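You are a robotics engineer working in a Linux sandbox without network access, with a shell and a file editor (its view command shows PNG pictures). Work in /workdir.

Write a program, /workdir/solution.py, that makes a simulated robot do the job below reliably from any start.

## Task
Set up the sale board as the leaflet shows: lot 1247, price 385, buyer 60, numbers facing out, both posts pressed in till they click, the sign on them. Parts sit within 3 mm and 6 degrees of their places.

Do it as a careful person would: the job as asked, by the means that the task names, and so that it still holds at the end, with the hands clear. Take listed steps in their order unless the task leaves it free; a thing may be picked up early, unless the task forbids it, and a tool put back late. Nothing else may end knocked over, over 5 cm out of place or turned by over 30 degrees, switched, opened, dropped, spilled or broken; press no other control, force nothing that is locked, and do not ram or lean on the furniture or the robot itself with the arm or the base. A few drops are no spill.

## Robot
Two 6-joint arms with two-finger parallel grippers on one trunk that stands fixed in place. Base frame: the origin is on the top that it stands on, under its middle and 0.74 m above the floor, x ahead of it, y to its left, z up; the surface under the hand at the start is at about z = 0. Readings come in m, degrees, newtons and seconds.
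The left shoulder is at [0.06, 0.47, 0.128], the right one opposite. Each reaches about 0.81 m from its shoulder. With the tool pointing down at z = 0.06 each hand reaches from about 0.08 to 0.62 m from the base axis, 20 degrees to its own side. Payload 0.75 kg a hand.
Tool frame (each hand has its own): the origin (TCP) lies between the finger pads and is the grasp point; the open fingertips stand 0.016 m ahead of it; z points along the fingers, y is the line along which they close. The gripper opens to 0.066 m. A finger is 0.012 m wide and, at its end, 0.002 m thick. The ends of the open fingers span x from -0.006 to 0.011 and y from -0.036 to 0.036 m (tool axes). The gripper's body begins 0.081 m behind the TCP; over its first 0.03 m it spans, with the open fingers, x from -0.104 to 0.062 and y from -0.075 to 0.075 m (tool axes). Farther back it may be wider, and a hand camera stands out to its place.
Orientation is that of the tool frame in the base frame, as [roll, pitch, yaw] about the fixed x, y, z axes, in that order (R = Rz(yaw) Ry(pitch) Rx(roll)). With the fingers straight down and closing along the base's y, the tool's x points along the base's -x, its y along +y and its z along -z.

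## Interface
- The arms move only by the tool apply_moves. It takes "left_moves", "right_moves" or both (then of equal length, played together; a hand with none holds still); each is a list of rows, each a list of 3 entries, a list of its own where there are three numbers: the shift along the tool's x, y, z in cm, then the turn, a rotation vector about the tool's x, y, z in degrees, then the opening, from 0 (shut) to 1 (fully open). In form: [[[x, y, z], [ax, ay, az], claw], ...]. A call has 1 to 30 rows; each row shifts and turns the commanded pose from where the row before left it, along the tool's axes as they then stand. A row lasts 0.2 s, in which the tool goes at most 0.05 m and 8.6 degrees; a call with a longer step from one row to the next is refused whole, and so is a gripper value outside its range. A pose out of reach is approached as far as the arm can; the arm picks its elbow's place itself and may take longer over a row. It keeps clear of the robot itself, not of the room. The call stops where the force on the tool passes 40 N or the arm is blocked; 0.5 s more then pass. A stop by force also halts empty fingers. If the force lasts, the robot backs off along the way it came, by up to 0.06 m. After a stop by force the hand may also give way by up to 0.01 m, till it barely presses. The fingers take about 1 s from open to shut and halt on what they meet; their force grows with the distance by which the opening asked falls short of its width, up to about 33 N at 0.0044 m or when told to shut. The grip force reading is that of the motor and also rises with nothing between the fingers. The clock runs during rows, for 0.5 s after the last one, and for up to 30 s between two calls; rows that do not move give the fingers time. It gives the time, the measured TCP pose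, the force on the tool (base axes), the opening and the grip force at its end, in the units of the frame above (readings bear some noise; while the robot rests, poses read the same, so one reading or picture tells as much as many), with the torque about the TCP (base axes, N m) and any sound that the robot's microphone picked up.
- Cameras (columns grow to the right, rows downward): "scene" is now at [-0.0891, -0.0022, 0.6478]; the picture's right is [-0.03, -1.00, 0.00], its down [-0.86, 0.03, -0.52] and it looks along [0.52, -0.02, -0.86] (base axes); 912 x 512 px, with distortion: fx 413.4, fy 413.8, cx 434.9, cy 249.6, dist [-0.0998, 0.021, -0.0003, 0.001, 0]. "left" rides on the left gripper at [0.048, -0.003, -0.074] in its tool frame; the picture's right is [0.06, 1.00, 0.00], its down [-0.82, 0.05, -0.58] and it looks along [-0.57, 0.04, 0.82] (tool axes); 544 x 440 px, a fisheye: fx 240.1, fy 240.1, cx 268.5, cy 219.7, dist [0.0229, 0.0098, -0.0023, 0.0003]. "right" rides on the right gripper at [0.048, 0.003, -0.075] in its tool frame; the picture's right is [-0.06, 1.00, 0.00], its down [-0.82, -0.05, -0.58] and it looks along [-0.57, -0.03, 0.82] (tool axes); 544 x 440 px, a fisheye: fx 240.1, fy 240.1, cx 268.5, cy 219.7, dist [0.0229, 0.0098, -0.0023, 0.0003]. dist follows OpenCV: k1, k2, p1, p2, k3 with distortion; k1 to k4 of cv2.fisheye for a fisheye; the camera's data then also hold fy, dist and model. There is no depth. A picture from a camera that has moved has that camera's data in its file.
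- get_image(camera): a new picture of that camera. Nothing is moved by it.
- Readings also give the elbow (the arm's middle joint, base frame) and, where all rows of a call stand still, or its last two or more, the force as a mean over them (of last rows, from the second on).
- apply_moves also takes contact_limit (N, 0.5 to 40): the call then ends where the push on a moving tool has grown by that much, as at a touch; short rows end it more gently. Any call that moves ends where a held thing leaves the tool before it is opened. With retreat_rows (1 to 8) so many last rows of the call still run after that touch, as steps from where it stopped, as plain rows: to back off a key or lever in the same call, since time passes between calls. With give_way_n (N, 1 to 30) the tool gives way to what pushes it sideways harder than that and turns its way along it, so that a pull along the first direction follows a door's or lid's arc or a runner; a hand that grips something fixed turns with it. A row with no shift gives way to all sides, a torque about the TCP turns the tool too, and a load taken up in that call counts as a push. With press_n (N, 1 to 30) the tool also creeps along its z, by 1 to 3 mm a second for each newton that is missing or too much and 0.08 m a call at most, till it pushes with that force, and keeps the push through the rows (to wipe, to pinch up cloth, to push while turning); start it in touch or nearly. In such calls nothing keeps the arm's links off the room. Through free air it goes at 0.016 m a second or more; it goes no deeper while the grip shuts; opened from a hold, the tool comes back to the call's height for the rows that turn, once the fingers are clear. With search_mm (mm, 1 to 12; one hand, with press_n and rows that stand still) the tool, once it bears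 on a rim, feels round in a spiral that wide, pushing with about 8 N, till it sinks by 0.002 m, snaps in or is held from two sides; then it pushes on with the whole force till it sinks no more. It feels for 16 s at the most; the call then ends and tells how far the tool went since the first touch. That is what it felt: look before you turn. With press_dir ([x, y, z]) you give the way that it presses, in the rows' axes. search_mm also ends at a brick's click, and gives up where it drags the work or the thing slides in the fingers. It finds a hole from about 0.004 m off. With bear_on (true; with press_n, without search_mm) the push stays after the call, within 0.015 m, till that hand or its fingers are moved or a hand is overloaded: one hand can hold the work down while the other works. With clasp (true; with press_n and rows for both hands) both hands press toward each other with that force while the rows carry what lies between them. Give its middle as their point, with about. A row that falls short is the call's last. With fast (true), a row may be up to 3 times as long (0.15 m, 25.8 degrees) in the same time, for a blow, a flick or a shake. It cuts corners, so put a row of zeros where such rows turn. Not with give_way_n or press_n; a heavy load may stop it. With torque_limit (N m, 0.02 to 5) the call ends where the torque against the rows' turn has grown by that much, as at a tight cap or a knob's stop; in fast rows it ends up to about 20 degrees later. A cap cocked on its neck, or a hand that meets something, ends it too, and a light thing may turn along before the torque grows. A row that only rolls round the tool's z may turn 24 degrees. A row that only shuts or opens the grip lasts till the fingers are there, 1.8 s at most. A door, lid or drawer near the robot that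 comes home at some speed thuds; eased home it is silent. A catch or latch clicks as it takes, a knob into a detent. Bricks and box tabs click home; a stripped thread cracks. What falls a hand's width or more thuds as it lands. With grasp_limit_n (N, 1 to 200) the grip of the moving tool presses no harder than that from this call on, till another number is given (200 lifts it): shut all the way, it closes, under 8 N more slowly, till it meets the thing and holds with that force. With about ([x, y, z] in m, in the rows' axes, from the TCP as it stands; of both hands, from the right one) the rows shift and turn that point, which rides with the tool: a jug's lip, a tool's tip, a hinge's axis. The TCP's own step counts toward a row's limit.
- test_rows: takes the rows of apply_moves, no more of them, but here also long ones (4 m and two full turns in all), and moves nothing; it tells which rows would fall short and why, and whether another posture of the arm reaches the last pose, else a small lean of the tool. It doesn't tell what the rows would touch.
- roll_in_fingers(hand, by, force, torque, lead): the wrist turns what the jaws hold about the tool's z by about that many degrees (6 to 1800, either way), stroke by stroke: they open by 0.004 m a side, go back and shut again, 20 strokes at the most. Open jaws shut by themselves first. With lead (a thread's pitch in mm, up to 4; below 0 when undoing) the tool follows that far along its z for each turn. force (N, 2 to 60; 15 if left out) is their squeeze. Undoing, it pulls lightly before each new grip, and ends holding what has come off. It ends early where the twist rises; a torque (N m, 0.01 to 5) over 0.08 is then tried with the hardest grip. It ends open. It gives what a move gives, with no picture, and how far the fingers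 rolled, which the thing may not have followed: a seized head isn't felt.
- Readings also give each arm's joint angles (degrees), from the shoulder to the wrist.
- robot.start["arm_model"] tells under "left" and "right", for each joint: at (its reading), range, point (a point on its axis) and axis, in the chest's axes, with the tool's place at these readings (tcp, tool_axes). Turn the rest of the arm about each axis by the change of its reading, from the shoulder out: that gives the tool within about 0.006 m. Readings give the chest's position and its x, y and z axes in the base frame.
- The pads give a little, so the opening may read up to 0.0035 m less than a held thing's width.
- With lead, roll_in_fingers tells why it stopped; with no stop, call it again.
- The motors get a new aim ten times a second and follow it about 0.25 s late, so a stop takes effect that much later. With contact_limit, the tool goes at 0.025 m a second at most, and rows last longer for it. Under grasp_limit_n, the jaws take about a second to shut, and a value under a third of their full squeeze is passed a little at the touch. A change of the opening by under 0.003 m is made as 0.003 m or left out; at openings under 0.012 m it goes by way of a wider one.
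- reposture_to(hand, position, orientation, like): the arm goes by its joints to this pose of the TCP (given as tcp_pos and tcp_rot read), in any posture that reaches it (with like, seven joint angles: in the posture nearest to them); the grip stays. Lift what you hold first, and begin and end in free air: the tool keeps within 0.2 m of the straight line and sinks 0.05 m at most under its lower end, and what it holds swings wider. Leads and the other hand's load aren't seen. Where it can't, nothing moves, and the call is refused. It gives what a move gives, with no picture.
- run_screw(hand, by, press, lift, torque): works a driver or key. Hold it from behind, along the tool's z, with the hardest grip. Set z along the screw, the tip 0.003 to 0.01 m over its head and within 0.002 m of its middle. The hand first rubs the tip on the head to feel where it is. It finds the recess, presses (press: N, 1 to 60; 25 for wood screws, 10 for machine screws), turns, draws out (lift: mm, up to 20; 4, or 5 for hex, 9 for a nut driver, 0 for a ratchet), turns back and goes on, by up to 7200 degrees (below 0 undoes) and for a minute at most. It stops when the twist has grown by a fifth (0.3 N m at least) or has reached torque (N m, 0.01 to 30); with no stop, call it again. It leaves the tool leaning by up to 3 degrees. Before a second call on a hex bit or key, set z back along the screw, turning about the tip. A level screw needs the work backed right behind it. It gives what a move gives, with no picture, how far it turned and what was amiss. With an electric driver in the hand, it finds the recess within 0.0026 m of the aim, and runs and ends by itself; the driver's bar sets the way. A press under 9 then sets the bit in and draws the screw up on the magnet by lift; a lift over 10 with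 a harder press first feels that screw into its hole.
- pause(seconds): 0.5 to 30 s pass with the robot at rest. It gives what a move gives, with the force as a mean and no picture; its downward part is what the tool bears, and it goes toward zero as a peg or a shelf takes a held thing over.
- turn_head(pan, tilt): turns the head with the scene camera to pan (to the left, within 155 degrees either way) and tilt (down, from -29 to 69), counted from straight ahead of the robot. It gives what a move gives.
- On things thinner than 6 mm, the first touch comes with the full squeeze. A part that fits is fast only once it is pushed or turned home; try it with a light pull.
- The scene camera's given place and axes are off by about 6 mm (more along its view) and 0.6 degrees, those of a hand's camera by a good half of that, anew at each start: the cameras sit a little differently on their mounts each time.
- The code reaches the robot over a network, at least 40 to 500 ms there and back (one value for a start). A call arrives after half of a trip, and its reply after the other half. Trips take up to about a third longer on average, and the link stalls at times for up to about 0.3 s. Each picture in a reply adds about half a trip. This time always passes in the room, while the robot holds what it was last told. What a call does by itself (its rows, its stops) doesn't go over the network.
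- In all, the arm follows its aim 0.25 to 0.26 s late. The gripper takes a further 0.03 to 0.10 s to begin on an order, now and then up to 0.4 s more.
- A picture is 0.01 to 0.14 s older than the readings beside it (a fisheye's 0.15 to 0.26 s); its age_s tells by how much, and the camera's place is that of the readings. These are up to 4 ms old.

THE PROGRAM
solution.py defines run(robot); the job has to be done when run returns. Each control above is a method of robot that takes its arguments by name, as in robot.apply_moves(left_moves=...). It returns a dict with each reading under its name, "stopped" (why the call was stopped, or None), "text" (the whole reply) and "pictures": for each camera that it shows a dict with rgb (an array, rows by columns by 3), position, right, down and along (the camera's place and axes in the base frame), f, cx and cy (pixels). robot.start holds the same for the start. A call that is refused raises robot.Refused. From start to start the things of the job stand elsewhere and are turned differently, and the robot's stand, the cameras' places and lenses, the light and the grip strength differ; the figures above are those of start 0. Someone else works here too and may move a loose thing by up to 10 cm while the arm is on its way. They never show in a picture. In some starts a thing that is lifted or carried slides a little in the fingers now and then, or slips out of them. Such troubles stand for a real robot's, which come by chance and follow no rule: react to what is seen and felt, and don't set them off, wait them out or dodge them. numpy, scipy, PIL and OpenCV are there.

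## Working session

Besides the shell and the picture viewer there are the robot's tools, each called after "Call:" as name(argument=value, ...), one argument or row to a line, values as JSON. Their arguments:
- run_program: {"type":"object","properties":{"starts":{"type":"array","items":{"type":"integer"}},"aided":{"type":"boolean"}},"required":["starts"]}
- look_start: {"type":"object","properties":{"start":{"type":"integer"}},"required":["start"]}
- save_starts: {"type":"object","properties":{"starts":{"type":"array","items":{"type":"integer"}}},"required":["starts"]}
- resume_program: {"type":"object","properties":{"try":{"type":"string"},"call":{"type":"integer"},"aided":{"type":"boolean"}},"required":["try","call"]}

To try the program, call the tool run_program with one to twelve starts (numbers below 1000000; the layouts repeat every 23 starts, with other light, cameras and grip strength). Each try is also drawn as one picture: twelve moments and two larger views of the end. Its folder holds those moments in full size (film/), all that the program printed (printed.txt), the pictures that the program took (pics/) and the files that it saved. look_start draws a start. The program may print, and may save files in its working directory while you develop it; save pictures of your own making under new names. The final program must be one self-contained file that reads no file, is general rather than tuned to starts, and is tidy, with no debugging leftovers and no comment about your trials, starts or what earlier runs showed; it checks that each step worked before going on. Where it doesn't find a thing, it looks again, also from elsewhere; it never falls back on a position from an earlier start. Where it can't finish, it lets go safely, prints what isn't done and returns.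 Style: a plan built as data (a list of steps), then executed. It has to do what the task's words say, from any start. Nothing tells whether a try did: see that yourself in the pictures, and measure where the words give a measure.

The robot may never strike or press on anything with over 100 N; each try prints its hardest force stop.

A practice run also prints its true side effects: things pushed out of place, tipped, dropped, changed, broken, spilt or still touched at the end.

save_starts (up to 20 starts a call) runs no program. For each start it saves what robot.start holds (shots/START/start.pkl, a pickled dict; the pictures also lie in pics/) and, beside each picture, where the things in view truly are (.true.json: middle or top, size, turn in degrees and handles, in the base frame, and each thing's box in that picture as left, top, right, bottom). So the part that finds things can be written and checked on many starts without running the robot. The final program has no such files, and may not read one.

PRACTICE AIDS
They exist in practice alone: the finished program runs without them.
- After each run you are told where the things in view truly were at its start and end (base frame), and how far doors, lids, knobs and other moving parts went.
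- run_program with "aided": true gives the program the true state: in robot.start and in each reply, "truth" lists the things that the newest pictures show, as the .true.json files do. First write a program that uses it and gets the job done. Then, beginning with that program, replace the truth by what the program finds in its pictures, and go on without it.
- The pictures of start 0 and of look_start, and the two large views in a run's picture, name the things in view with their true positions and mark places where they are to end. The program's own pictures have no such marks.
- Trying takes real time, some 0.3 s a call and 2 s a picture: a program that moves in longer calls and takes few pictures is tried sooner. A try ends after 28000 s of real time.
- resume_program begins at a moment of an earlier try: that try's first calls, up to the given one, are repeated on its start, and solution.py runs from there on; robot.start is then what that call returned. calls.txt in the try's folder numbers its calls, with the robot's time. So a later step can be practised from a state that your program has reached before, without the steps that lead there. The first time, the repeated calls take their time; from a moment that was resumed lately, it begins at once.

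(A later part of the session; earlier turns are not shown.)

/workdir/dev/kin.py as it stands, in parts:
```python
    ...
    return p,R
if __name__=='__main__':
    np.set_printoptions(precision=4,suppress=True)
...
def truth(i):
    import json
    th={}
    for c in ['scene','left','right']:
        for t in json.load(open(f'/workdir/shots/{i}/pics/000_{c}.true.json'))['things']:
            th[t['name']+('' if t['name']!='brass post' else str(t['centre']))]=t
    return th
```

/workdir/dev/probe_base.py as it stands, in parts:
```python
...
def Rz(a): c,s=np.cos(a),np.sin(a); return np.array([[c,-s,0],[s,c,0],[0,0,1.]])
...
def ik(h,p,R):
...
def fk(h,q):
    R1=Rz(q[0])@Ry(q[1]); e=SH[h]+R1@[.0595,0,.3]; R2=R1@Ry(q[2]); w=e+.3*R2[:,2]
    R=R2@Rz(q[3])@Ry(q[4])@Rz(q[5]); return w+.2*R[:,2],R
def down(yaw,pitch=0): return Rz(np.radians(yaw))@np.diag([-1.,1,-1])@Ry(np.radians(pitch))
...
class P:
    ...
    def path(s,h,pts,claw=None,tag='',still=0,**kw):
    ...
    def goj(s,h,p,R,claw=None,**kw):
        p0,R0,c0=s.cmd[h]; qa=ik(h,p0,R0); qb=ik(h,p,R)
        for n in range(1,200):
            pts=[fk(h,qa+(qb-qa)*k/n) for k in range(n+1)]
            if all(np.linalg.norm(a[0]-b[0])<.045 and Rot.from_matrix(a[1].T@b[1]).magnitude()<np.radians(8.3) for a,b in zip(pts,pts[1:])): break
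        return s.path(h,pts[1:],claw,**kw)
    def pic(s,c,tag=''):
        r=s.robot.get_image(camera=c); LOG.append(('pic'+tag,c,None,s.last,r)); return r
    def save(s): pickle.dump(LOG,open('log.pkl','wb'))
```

```bash
cd /workdir; cat runs/007_start1/printed.txt; cat > dev/tile.py <<'E'
import sys,cv2,numpy as np
def tile(ims,cols=3):
    h=max(i.shape[0] for i in ims); w=max(i.shape[1] for i in ims)
    ims=[cv2.copyMakeBorder(i,0,h-i.shape[0],0,w-i.shape[1],0) for i in ims]
    while len(ims)%cols: ims.append(ims[0]*0)
    return np.vstack([np.hstack(ims[k:k+cols]) for k in range(0,len(ims),cols)])
if __name__=='__main__':
    ims=[]
    for f in sys.argv[2:]:
        i=cv2.imread(f); cv2.putText(i,f.split('/')[-1],(4,16),0,.55,(0,0,255),1); ims.append(i)
    cv2.imwrite('/workdir/dev/v.png',tile(ims,int(sys.argv[1])))
E
cd runs/007_start1/pics; python /workdir/dev/tile.py 3 008_right.png 013_right.png 016_right.png 020_left.png 023_left.png 027_left.png 040_right.png 045_right.png 047_right.png
```

```text
 left t 3.3 cmd [0.25 0.45 0.3 ] err mm [-0.6  2.4 -0.5] rot [-0.9  0.4  0.1] F [5.1, -0.5, 5.0] w 0.066 0.0 None 
 right t 6.5 cmd [ 0.25 -0.45  0.3 ] err mm [ 2.4  0.3 -2.3] rot [0.5 0.  0.1] F [5.8, 0.6, 5.1] w 0.066 0.1 None 
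 right t 9.5 cmd [ 0.2847 -0.2553  0.2044] err mm [-1.2 -1.  -1.1] rot [-0.5  0.1  0. ] F [-1.3, -0.4, 3.8] w 0.0401 0.0 None 
 right t 11.3 cmd [ 0.2859 -0.2546  0.1042] err mm [-0.6 -0.6  0.3] rot [-0.3 -0.1  0.2] F [0.3, 0.1, 4.7] w 0.0401 0.1 None 
 right t 13.8 cmd [ 0.2867 -0.2544  0.054 ] err mm [-1.1 -0.8  0.2] rot [-0.5  0.3 -0. ] F [1.1, 0.7, 5.4] w 0.0401 0.1 None 
shut right t 15.9 cmd [ 0.2867 -0.2544  0.054 ] err mm [-1.7 -1.2 -1.1] rot [-0.5  0.3 -0. ] F [3.1, 2.4, 2.7] w 0.0168 26.1 None 
lift right t 19.1 cmd [ 0.2847 -0.2553  0.2044] err mm [ -2.4  -1.5 -11.3] rot [-1.4  1.3  0.2] F [0.6, 0.7, -5.6] w 0.0168 25.7 None 
 right t 22.4 cmd [ 0.2994 -0.0651  0.3052] err mm [-0.1 -0.4 -5.9] rot [-0.9  0.5  0.2] F [-10.1, -14.6, -11.1] w 0.0168 25.5 None 
 left t 28.6 cmd [0.3073 0.0502 0.2587] err mm [ 0.6  0.5 -2.6] rot [ 0.7  0.3 -0.2] F [1.2, 0.6, 3.4] w 0.066 0.0 None 
 right t 31.9 cmd [ 0.2994 -0.0651  0.3052] err mm [ 1.3  1.8 -9.4] rot [-1.1  0.6 -0.2] F [6.1, 9.5, 6.7] w 0.0168 25.3 None 
 right t 35.1 cmd [ 0.2994 -0.0651  0.3052] err mm [  1.7   2.  -11.8] rot [-1.5  0.7 -0.2] F [-2.1, -3.1, -4.6] w 0.0168 26.3 None 
 left t 41.8 cmd [0.25 0.45 0.3 ] err mm [-0.7 -0.6 -5.7] rot [-0.2  1.2 -0.4] F [0.7, -1.1, -5.0] w 0.066 0.1 None 
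 right t 44.5 cmd [ 0.2847 -0.2553  0.2044] err mm [ 2.1  2.7 -5.7] rot [-1.   1.   0.3] F [6.9, 6.5, 3.6] w 0.0168 25.9 None 
 right t 46.4 cmd [ 0.2864 -0.2545  0.0741] err mm [-0.1 -0.5 -1.2] rot [-0.4  0.1  0. ] F [0.9, 1.4, 4.8] w 0.0168 26.4 None 
put right t 48.4 cmd [ 0.2867 -0.2544  0.053 ] err mm [-1.  -1.1 -0.3] rot [-0.4  0.2 -0. ] F [0.6, 1.4, 5.5] w 0.0168 26.4 None 
open right t 50.4 cmd [ 0.2867 -0.2544  0.053 ] err mm [-1.  -1.1 -0.3] rot [-0.4  0.2 -0. ] F [-1.0, -1.0, 0.1] w 0.0329 0.0 None 
 right t 52.8 cmd [ 0.2847 -0.2553  0.2044] err mm [ -1.6  -1.7 -11.7] rot [-1.4  1.3  0.3] F [0.1, 1.0, -6.1] w 0.0329 0.1 None 
 right t 54.8 cmd [ 0.3767 -0.2914  0.2048] err mm [-3.  -0.  -6.7] rot [-0.7  0.8  0.5] F [-8.9, -4.8, -5.7] w 0.0398 0.0 None 
 right t 56.6 cmd [ 0.3777 -0.291   0.1297] err mm [-0.4  0.1 -0.9] rot [-0.4  0.5  0.4] F [1.1, 1.6, 5.5] w 0.0398 0.0 None 
 right t 59.2 cmd [ 0.3784 -0.2909  0.0795] err mm [-0.6 -0.7 -1.6] rot [-0.5  0.4 -0. ] F [1.4, 0.4, 5.5] w 0.0398 0.0 None 
shut right t 61.0 cmd [ 0.3784 -0.2909  0.0795] err mm [-0.7 -0.1 -2.5] rot [-0.3  0.3 -0. ] F [3.0, 2.4, 5.6] w 0.013 26.6 None 
lift right t 64.0 cmd [ 0.3767 -0.2914  0.2048] err mm [ -1.9  -0.7 -15.2] rot [-1.1  2.   0.3] F [0.7, 0.0, -7.5] w 0.013 25.8 None 
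Traceback (most recent call last):
  File "solution.py", line 88, in run
    c,R=fetch('right',.376,-.289,-18,.075,.6,'post'); view('right','post',(0,90),.32); back('right',c,R,.075,.5)
                                                      ~~~~^^^^^^^^^^^^^^^^^^^^^^^^^^^
  File "solution.py", line 83, in view
    s.goj(h,*T(h,[.3,-.06*sg,z],down(yaw)),still=2)
             ~^^^^^^^^^^^^^^^^^^^^^^^^^^^^
  File "solution.py", line 65, in T
    def T(h,p,R): return fk(h,ik(h,np.array(p),R)-OFF[h]-np.radians([0,.4,.4,0,0,0]))
                              ~~~~~~~~~~~~~~~~~~~^~~~~~~
TypeError: unsupported operand type(s) for -: 'NoneType' and 'float'
```

View /workdir/dev/v.png

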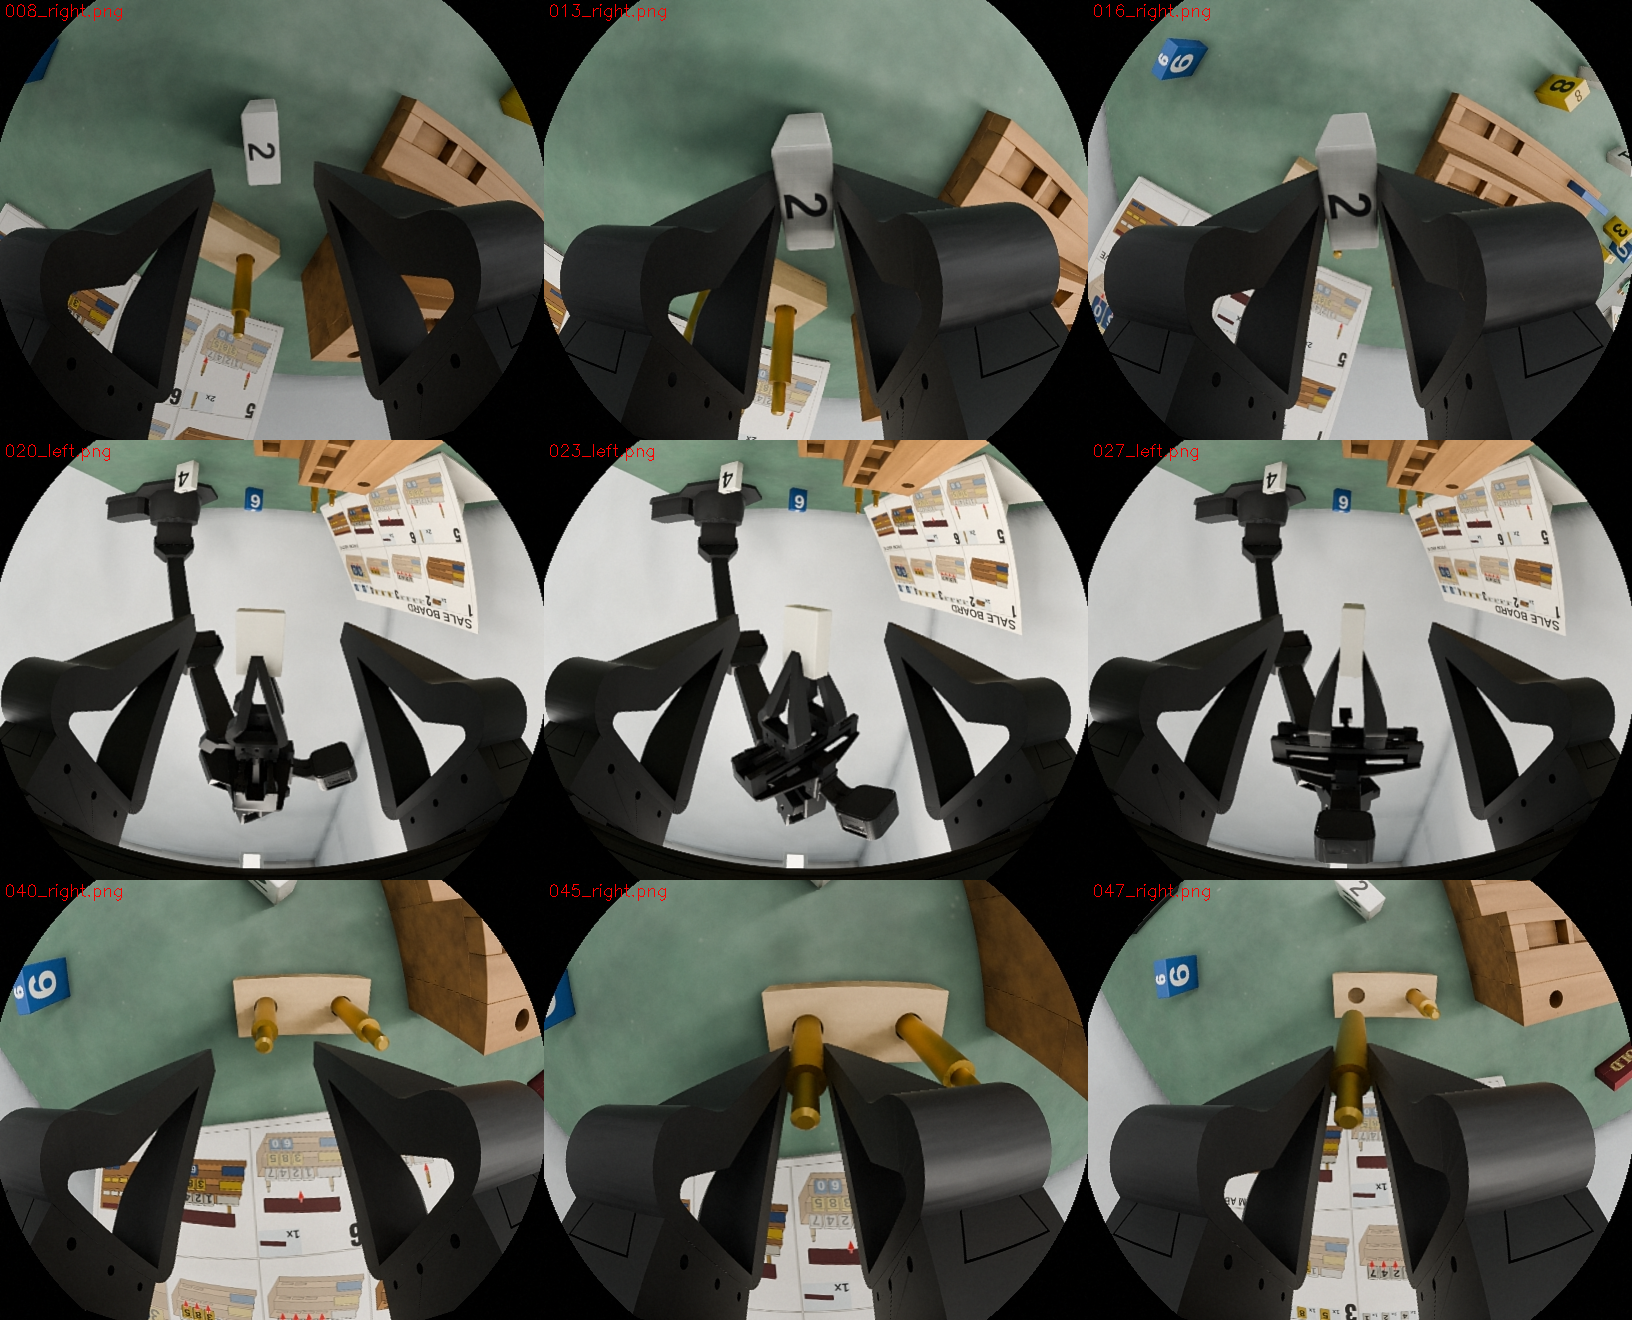

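```bash
cd /workdir; python - <<'E'
import cv2,numpy as np,sys
sys.path.insert(0,'dev')
from tile import tile
d='runs/007_start1/pics/'
ims=[]
for f,(x,y) in [('020_left',(210,150)),('023_left',(215,150)),('027_left',(215,150)),('016_right',(205,100)),('047_right',(215,110)),('040_right',(240,85))]:
    i=cv2.imread(d+f+'.png'); 
    s=100 if 'left' in f else 150
    i=i[y:y+s,x:x+s]; ims.append(cv2.resize(i,(540,540),interpolation=cv2.INTER_CUBIC))
cv2.imwrite('dev/v.png',tile(ims,3))
E
```

```text
(no output)
```

View /workdir/dev/v.png

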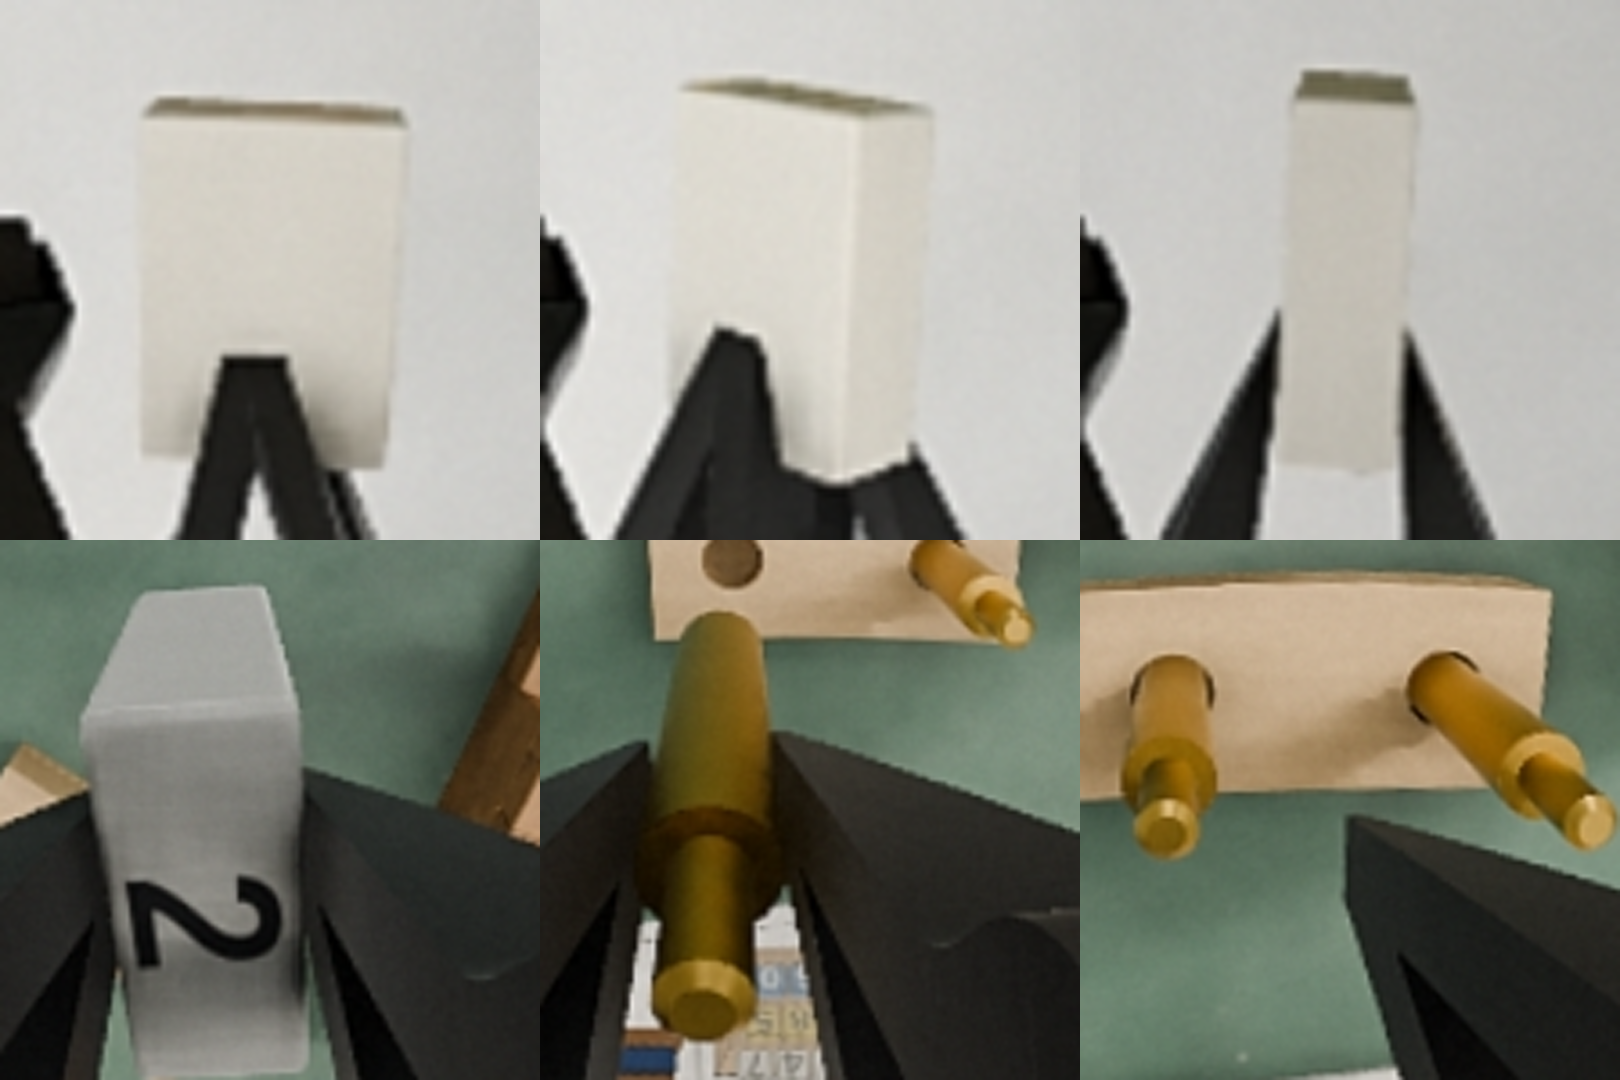

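```bash
cd /workdir; python - <<'E'
import pickle,json,sys
sys.path.insert(0,'dev')
from kin import *
for k,t in truth(1).items(): print(k,{a:b for a,b in t.items() if a not in('box',)})
L=pickle.load(open('runs/006_start1/log.pkl','rb'))
for e in L[:6]:
    r=e[4]; print(e[0],[k for k in r if k not in('pictures',)][:40])
print([e[4].get('truth') for e in L if e[0].startswith('pic')][-1])
print(L[1][4]['text'])
E
cat start0/pics/000_scene.true.json 2>/dev/null | head -30
```

```text
stepped board {'name': 'stepped board', 'centre': [0.321, -0.013, 0.066], 'size': [0.31, 0.2, 0.132], 'yaw': -90.0, 'tilt': 0, 'foot_top_z': [0.0, 0.132]}
figure three block {'name': 'figure three block', 'centre': [0.253, 0.274, 0.028], 'size': [0.04, 0.018, 0.056], 'yaw': -29.0, 'tilt': 0, 'foot_top_z': [0.0, 0.056]}
figure one block {'name': 'figure one block', 'centre': [0.152, 0.142, 0.028], 'size': [0.04, 0.018, 0.056], 'yaw': -42.0, 'tilt': 0, 'foot_top_z': [0.0, 0.056]}
figure zero block {'name': 'figure zero block', 'centre': [0.277, 0.356, 0.028], 'size': [0.04, 0.018, 0.056], 'yaw': 20.0, 'tilt': 0, 'foot_top_z': [0.0, 0.056]}
figure seven block {'name': 'figure seven block', 'centre': [0.1, 0.001, 0.028], 'size': [0.04, 0.018, 0.056], 'yaw': -78.0, 'tilt': 0, 'foot_top_z': [0.0, 0.056]}
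figure five block {'name': 'figure five block', 'centre': [0.12, 0.28, 0.028], 'size': [0.04, 0.018, 0.056], 'yaw': -156.0, 'tilt': 0, 'foot_top_z': [0.0, 0.056]}
figure four block {'name': 'figure four block', 'centre': [0.144, -0.303, 0.028], 'size': [0.04, 0.018, 0.056], 'yaw': -159.0, 'tilt': 0, 'foot_top_z': [0.0, 0.056]}
figure six block {'name': 'figure six block', 'centre': [0.261, -0.457, 0.028], 'size': [0.04, 0.018, 0.056], 'yaw': 153.0, 'tilt': 0, 'foot_top_z': [0.0, 0.056]}
figure eight block {'name': 'figure eight block', 'centre': [0.154, -0.055, 0.028], 'size': [0.04, 0.018, 0.056], 'yaw': -24.0, 'tilt': 0, 'foot_top_z': [0.0, 0.056]}
figure two block {'name': 'figure two block', 'centre': [0.284, -0.255, 0.028], 'size': [0.04, 0.018, 0.056], 'yaw': 22.0, 'tilt': 0, 'foot_top_z': [0.0, 0.056]}
red sign {'name': 'red sign', 'centre': [0.549, 0.183, 0.025], 'size': [0.28, 0.018, 0.05], 'yaw': 106.0, 'tilt': 0, 'foot_top_z': [0.0, 0.05]}
brass post[0.394, -0.236, 0.052] {'name': 'brass post', 'centre': [0.394, -0.236, 0.052], 'size': [0.014, 0.014, 0.095], 'yaw': -108.0, 'tilt': 0, 'foot_top_z': [0.004, 0.099]}
brass post[0.376, -0.289, 0.052] {'name': 'brass post', 'centre': [0.376, -0.289, 0.052], 'size': [0.014, 0.014, 0.095], 'yaw': -108.0, 'tilt': 0, 'foot_top_z': [0.004, 0.099]}
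post holder {'name': 'post holder', 'centre': [0.385, -0.262, 0.012], 'size': [0.1, 0.044, 0.024], 'yaw': -108.0, 'tilt': 0, 'foot_top_z': [0.0, 0.024]}
figure nine block {'name': 'figure nine block', 'centre': [0.305, 0.273, 0.028], 'size': [0.04, 0.018, 0.056], 'yaw': -87.0, 'tilt': 0, 'foot_top_z': [0.0, 0.056]}
leaflet {'name': 'leaflet', 'centre': [0.579, -0.371, 0.133], 'size': [0.42, 0.193, 0.265], 'yaw': -102.0, 'tilt': 0, 'foot_top_z': [0.0, 0.265]}
start ['stopped', 'text', 't', 'left_tcp_pos', 'left_tcp_rot', 'left_wrist_force', 'left_moment', 'left_gripper_width', 'left_grasp_force', 'left_joint angles', 'left_elbow', 'right_tcp_pos', 'right_tcp_rot', 'right_wrist_force', 'right_moment', 'right_gripper_width', 'right_grasp_force', 'right_joint angles', 'right_elbow', 'chest position', 'chest axes', 'head pan, tilt', 'arm_model']
park ['stopped', 'text', 't', 'left_tcp_pos', 'left_tcp_rot', 'left_wrist_force', 'left_moment', 'left_gripper_width', 'left_grasp_force', 'left_joint angles', 'left_elbow', 'right_tcp_pos', 'right_tcp_rot', 'right_wrist_force', 'right_moment', 'right_gripper_width', 'right_grasp_force', 'right_joint angles', 'right_elbow', "left joints allow a turn about the tool's z of", 'chest position', 'chest axes', 'head pan, tilt']
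start ['stopped', 'text', 't', 'left_tcp_pos', 'left_tcp_rot', 'left_wrist_force', 'left_moment', 'left_gripper_width', 'left_grasp_force', 'left_joint angles', 'left_elbow', 'right_tcp_pos', 'right_tcp_rot', 'right_wrist_force', 'right_moment', 'right_gripper_width', 'right_grasp_force', 'right_joint angles', 'right_elbow', "right joints allow a turn about the tool's z of", 'chest position', 'chest axes', 'head pan, tilt']
j ['stopped', 'text', 't', 'left_tcp_pos', 'left_tcp_rot', 'left_wrist_force', 'left_moment', 'left_gripper_width', 'left_grasp_force', 'left_joint angles', 'left_elbow', 'right_tcp_pos', 'right_tcp_rot', 'right_wrist_force', 'right_moment', 'right_gripper_width', 'right_grasp_force', 'right_joint angles', 'right_elbow', "right joints allow a turn about the tool's z of", 'chest position', 'chest axes', 'head pan, tilt']
j ['stopped', 'text', 't', 'left_tcp_pos', 'left_tcp_rot', 'left_wrist_force', 'left_moment', 'left_gripper_width', 'left_grasp_force', 'left_joint angles', 'left_elbow', 'right_tcp_pos', 'right_tcp_rot', 'right_wrist_force', 'right_moment', 'right_gripper_width', 'right_grasp_force', 'right_joint angles', 'right_elbow', "right joints allow a turn about the tool's z of", 'chest position', 'chest axes', 'head pan, tilt']
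j ['stopped', 'text', 't', 'left_tcp_pos', 'left_tcp_rot', 'left_wrist_force', 'left_moment', 'left_gripper_width', 'left_grasp_force', 'left_joint angles', 'left_elbow', 'right_tcp_pos', 'right_tcp_rot', 'right_wrist_force', 'right_moment', 'right_gripper_width', 'right_grasp_force', 'right_joint angles', 'right_elbow', "right joints allow a turn about the tool's z of", 'chest position', 'chest axes', 'head pan, tilt']
None
t: 3.3
left_tcp_pos: [0.2494, 0.4524, 0.2995]
left_tcp_rot: [-179.1, -0.4, -179.9]
left_wrist_force: [5.1, -0.5, 5.0]
left_moment: [0.12, 0.28, 0.01]
left_gripper_width: 0.066
left_grasp_force: 0.0
left_joint angles: [4.4, -29.8, 0.0, 104.1, 1.0, 106.0, 4.7]
left_elbow: [-0.0371, 0.478, 0.4181]
right_tcp_pos: [0.2898, -0.2021, 0.2848]
right_tcp_rot: [-179.4, -0.6, -179.7]
right_wrist_force: [-1.1, -1.5, -1.0]
right_moment: [0.05, -0.02, 0.03]
right_gripper_width: 0.066
right_grasp_force: 0.1
right_joint angles: [49.3, 0.3, 0.0, 78.8, 0.1, 101.8, 49.0]
right_elbow: [0.1002, -0.4242, 0.428]
left joints allow a turn about the tool's z of: [180.0, -170.0]
chest position: [-0.0, 0.0, 0.1281]
chest axes: [[1.0, 0.0, 0.0], [0.0, 1.0, 0.0], [0.0, 0.0, 1.0]]
head pan, tilt: [2.7, 56.5]
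```

View /workdir/start0/pics/000_scene.png

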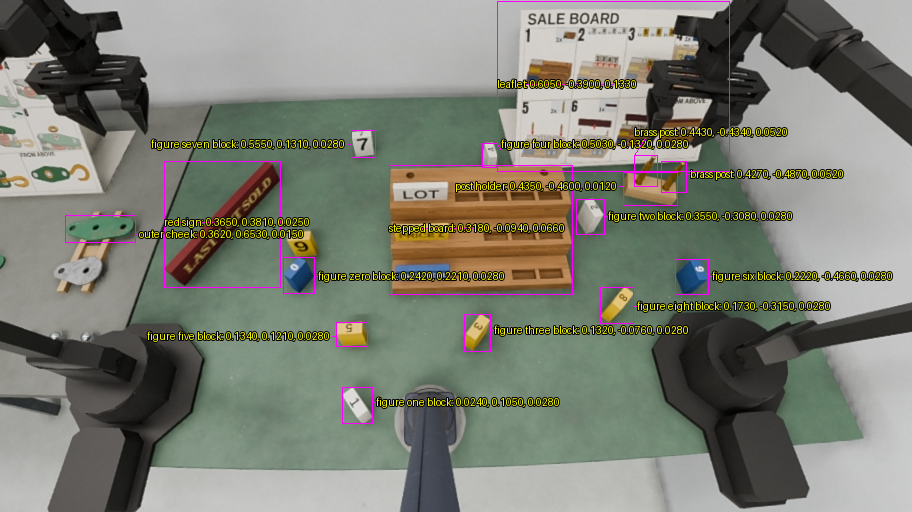

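```bash
cd /workdir
cp dev/probe_base.py solution.py; cat >> solution.py <<'E'
OFF={'right':np.radians([0.65,0.03,-0.02,-1.13,-1.02,2.01]),'left':np.radians([-0.27,0.32,0.11,2.47,0.95,-2.13])}
def run(robot):
    s=P(robot)
    try: go(robot,s)
    finally: s.save()
def go(robot,s):
    def T(h,p,R): return fk(h,ik(h,np.array(p),R)-OFF[h]-np.radians([0,.4,.4,0,0,0]))
    def sync(h,p,R):
        robot.reposture_to(hand=h,position=list(p),orientation=list(Rot.from_matrix(R).as_euler('xyz',degrees=True))); s.cmd[h][:2]=[np.array(p),R]
    def find(name,c='scene'):
        r=s.pic(c,'truth'); t=[t for t in r['truth'] if t['name']==name]; print(name,[(a['centre'],a['yaw'],a['foot_top_z'],a['tilt']) for a in t]); return t
    def brd():
        t=find('stepped board')[0]; return np.array([*t['centre'][:2],0]),t['yaw']
    for h,p in (('left',[.25,.45,.3]),('right',[.25,-.45,.3])):
        s.goj(h,np.array(p),down(0)); sync(h,p,down(0))
    def fetch(h,x,y,yaw,z,op,tag):
        R=down(yaw); c=np.array([x,y,0])-R@[.003,0,0]
        s.goj(h,*T(h,c+[0,0,.2],R),claw=op); s.go(h,*T(h,c+[0,0,z+.05],R),still=2)
        s.go(h,*T(h,c+[0,0,z],R),step=.012,still=2)
        r=s.path(h,[],claw=0,still=1,tag='shut')
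        s.go(h,*T(h,c+[0,0,.25],R),step=.02,still=2,tag='lift'); s.pic(h,tag+'lift')
        return c,R
    R=down(-74,0); c=np.array([.549,.183,0])
    s.goj('left',*T('left',c+[-.01,.035,.11],R),claw=.6,still=2); s.pic('left','signhover')
    s.go('left',*T('left',c+[-.01,.035,.043],R),step=.012,still=2); s.path('left',[],claw=0,still=1,tag='shut'); s.pic('left','signshut')
    s.go('left',*T('left',c+[-.01,.035,.11],R),step=.02,still=2); s.pic('left','signlift')
    s.go('left',*T('left',[.45,.3,.25],R),step=.02,still=2); s.pic('left','signlift'); find('red sign')
    s.goj('left',*T('left',[.3,.1,.36],down(-90,-75)),still=2); s.pic('left','signlift')
    for z,pt in((.36,-75),(.46,-75),(.26,-75)):
        s.goj('right',*T('right',[.3,-.06,z],down(90,pt)),still=2,claw=1); s.pic('right','sign')
    s.goj('right',np.array([.25,-.45,.3]),down(0))
    s.goj('left',*T('left',[.45,.3,.25],R),still=2); s.go('left',*T('left',c+[-.01,.035,.11],R),step=.02);s.go('left',*T('left',c+[-.01,.035,.042],R),step=.01,still=2); s.path('left',[],claw=.6,still=1)
    s.go('left',*T('left',c+[-.01,.035,.11],R),step=.02); s.goj('left',np.array([.25,.45,.3]),down(0))
    h='right'
    c,R=fetch(h,.376,-.289,-18,.07,.6,'post')
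    for k in range(2):
        b,yaw=brd(); R=down(yaw+90); c=b+Rz(np.radians(yaw))@[.12,.084,0]-R@[.003,0,0]
        s.goj(h,*T(h,c+[0,0,.21],R),still=2); s.go(h,*T(h,c+[0,0,.175],R),step=.01,still=6)
    s.pic(h,'posthover'); find('brass post',h)
    r=s.path(h,[],still=5,press_n=8,search_mm=5,tag='search'); print(r['text'])
    s.pic(h,'postin'); find('brass post',h)
    for f in(10,15,20,25,30):
        r=s.path(h,[],still=8,press_n=f,tag='press%d'%f); print({k:v for k,v in r.items() if not k.startswith(('left','chest','text','head'))}); 
        find('brass post',h)
    s.path(h,[],claw=.6,still=1); s.go(h,*T(h,c+[0,0,.26],R),step=.02,still=2); s.pic(h,'postdone')
    sync(h,[.3,-.3,.28],down(0))
    c,R=fetch(h,.284,-.255,22,.05,.6,'block')
    b,yaw=brd(); R=down(yaw); c=b+Rz(np.radians(yaw))@[.121-.048*2,.032,0]-R@[.003,0,0]
    s.goj(h,*T(h,c+[0,0,.24],R),still=2); s.go(h,*T(h,c+[0,0,.155],R),step=.01,still=3); s.pic(h,'blockhover')
    r=s.path(h,[],still=5,press_n=6,search_mm=5,tag='search'); print(r['text']); s.pic(h,'blockin'); find('figure two block',h)
    s.path(h,[],claw=.5,still=1); s.go(h,*T(h,c+[0,0,.26],R),step=.02,still=2); find('figure two block',h)
    sync(h,[.3,-.3,.28],down(0))
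    b,yaw=brd(); R=down(yaw); Q=Rz(np.radians(yaw))
    s.goj(h,*T(h,b+Q@[.19,0,.2],R),claw=0); s.go(h,*T(h,b+Q@[.19,0,.04],R),step=.02,still=2,tag='beside')
    for x in(.17,.15,.13,.11,.09): s.go(h,*T(h,b+Q@[x,0,.04],R),step=.005,tag='push')
    s.go(h,*T(h,b+Q@[.12,0,.04],R),step=.01);s.go(h,*T(h,b+Q@[.12,0,.25],R),step=.03); brd()
E
```

```text
(no output)
```

Call:
run_program(
  starts=[1],
  aided=true,
)

```text
start 1: the program crashed; ended at 123 s after 67 calls; force stops 0; side effects: board n2 is still touched; picture: runs/008_start1/film.png
truly, at the start (base frame, m): stepped board middle [0.321, -0.013, 0.066], turned -90.0 degrees; figure three block middle [0.253, 0.274, 0.028], turned -29.0 degrees; figure one block middle [0.152, 0.142, 0.028], turned -42.0 degrees; figure zero block middle [0.277, 0.356, 0.028], turned 20.0 degrees; figure seven block middle [0.1, 0.001, 0.028], turned -78.0 degrees; figure five block middle [0.12, 0.28, 0.028], turned -156.0 degrees; figure four block middle [0.144, -0.303, 0.028], turned -159.0 degrees; figure six block middle [0.261, -0.457, 0.028], turned 153.0 degrees; figure eight block middle [0.154, -0.055, 0.028], turned -24.0 degrees; figure two block middle [0.284, -0.255, 0.028], turned 22.0 degrees; red sign middle [0.549, 0.183, 0.025], turned 106.0 degrees; brass post middle [0.394, -0.236, 0.052], turned -108.0 degrees; brass post middle [0.376, -0.289, 0.052], turned -108.0 degrees; post holder middle [0.385, -0.262, 0.012], turned -108.0 degrees; figure nine block middle [0.305, 0.273, 0.028], turned -87.0 degrees; leaflet middle [0.579, -0.371, 0.133], turned -102.0 degrees
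truly, at the end (base frame, m): stepped board middle [0.321, -0.013, 0.066], turned -90.0 degrees; figure three block middle [0.253, 0.274, 0.028], turned -29.0 degrees; figure one block middle [0.152, 0.142, 0.028], turned -42.0 degrees; figure zero block middle [0.277, 0.356, 0.028], turned 20.0 degrees; figure seven block middle [0.1, 0.001, 0.028], turned -78.0 degrees; figure five block middle [0.12, 0.28, 0.028], turned -156.0 degrees; figure four block middle [0.144, -0.303, 0.028], turned -159.0 degrees; figure six block middle [0.261, -0.457, 0.028], turned 153.0 degrees; figure eight block middle [0.154, -0.055, 0.028], turned -24.0 degrees; figure two block middle [0.281, -0.256, 0.22], turned 23.0 degrees; red sign middle [0.551, 0.183, 0.025], turned 106.0 degrees; brass post middle [0.392, -0.239, 0.052], turned -110.0 degrees; brass post middle [0.405, -0.133, 0.122], turned -75.0 degrees; post holder middle [0.382, -0.265, 0.012], turned -110.0 degrees; figure nine block middle [0.305, 0.273, 0.028], turned -87.0 degrees; leaflet middle [0.579, -0.371, 0.133], turned -102.0 degrees
110.0, 'tilt': 0, 'foot_top_z': [0.004, 0.099]}, {'name': 'brass post', 'centre': [0.407, -0.133, 0.121], 'size': [0.014, 0.014, 0.095], 'yaw': -75.0, 'tilt': 3, 'foot_top_z': [0.073, 0.169]}, {'name': 'post holder', 'centre': [0.382, -0.265, 0.012], 'size': [0.1, 0.044, 0.024], 'yaw': -110.0, 'tilt': 0, 'foot_top_z': [0.0, 0.024]}, {'name': 'leaflet', 'centre': [0.579, -0.371, 0.133], 'size': [0.42, 0.193, 0.265], 'yaw': -102.0, 'tilt': 0, 'foot_top_z': [0.0, 0.265]}, {'name': 'figure nine block', 'centre': [0.305, 0.273, 0.028], 'size': [0.04, 0.018, 0.056], 'yaw': -87.0, 'tilt': 0, 'foot_top_z': [0.0, 0.056]}], 'pictures': {}}
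brass post [([0.392, -0.239, 0.052], -110.0, [0.004, 0.099], 0), ([0.407, -0.133, 0.121], -75.0, [0.073, 0.169], 3)]
 right t 107.2 cmd [ 0.4072 -0.1359  0.1807] err mm [  6.1  11.2 -65.6] rot [ 2.8 -3.8 -0.1] F [-6.0, -5.0, 20.0] w 0.0389 0.1 None 
 right t 109.4 cmd [ 0.4064 -0.137   0.2655] err mm [   1.2    1.3 -106.4] rot [-1.1  0.4 -0.8] F [-0.4, -0.7, -4.8] w 0.0398 0.0 None 
 right t 112.9 cmd [ 0.2847 -0.2553  0.2044] err mm [-0.5 -0.8 -0.4] rot [-0.4  0.1 -0.3] F [1.1, 0.1, 4.5] w 0.0398 0.1 None 
 right t 114.7 cmd [ 0.2859 -0.2546  0.1042] err mm [-0.4 -0.5 -0.3] rot [-0.1  0.1  0.3] F [0.3, 1.1, 4.8] w 0.0398 0.1 None 
 right t 116.9 cmd [ 0.2867 -0.2544  0.054 ] err mm [-0.1 -0.3 -1.1] rot [-0.5  0.3 -0. ] F [1.4, 1.1, 5.4] w 0.0398 0.1 None 
shut right t 118.3 cmd [ 0.2867 -0.2544  0.054 ] err mm [-0.7 -1.1 -2.4] rot [-0.5  0.3 -0.1] F [2.8, 2.3, 3.2] w 0.0168 25.3 None 
lift right t 121.7 cmd [ 0.2841 -0.2558  0.2544] err mm [ -0.8   0.3 -11. ] rot [-1.3  1.4  0.3] F [-0.9, 0.2, -6.6] w 0.0168 26.0 None 
stepped board [([0.321, -0.013, 0.066], -90.0, [0.0, 0.132], 0)]
Traceback (most recent call last):
  File "solution.py", line 65, in run
    try: go(robot,s)
         ~~^^^^^^^^^
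  File "solution.py", line 110, in go
    s.goj(h,*T(h,c+[0,0,.24],R),still=2); s.go(h,*T(h,c+[0,0,.155],R),step=.01,still=3); s.pic(h,'blockhover')
             ~^^^^^^^^^^^^^^^^^
  File "solution.py", line 68, in T
    def T(h,p,R): return fk(h,ik(h,np.array(p),R)-OFF[h]-np.radians([0,.4,.4,0,0,0]))
                              ~~~~~~~~~~~~~~~~~~~^~~~~~~
TypeError: unsupported operand type(s) for -: 'NoneType' and 'float'
```

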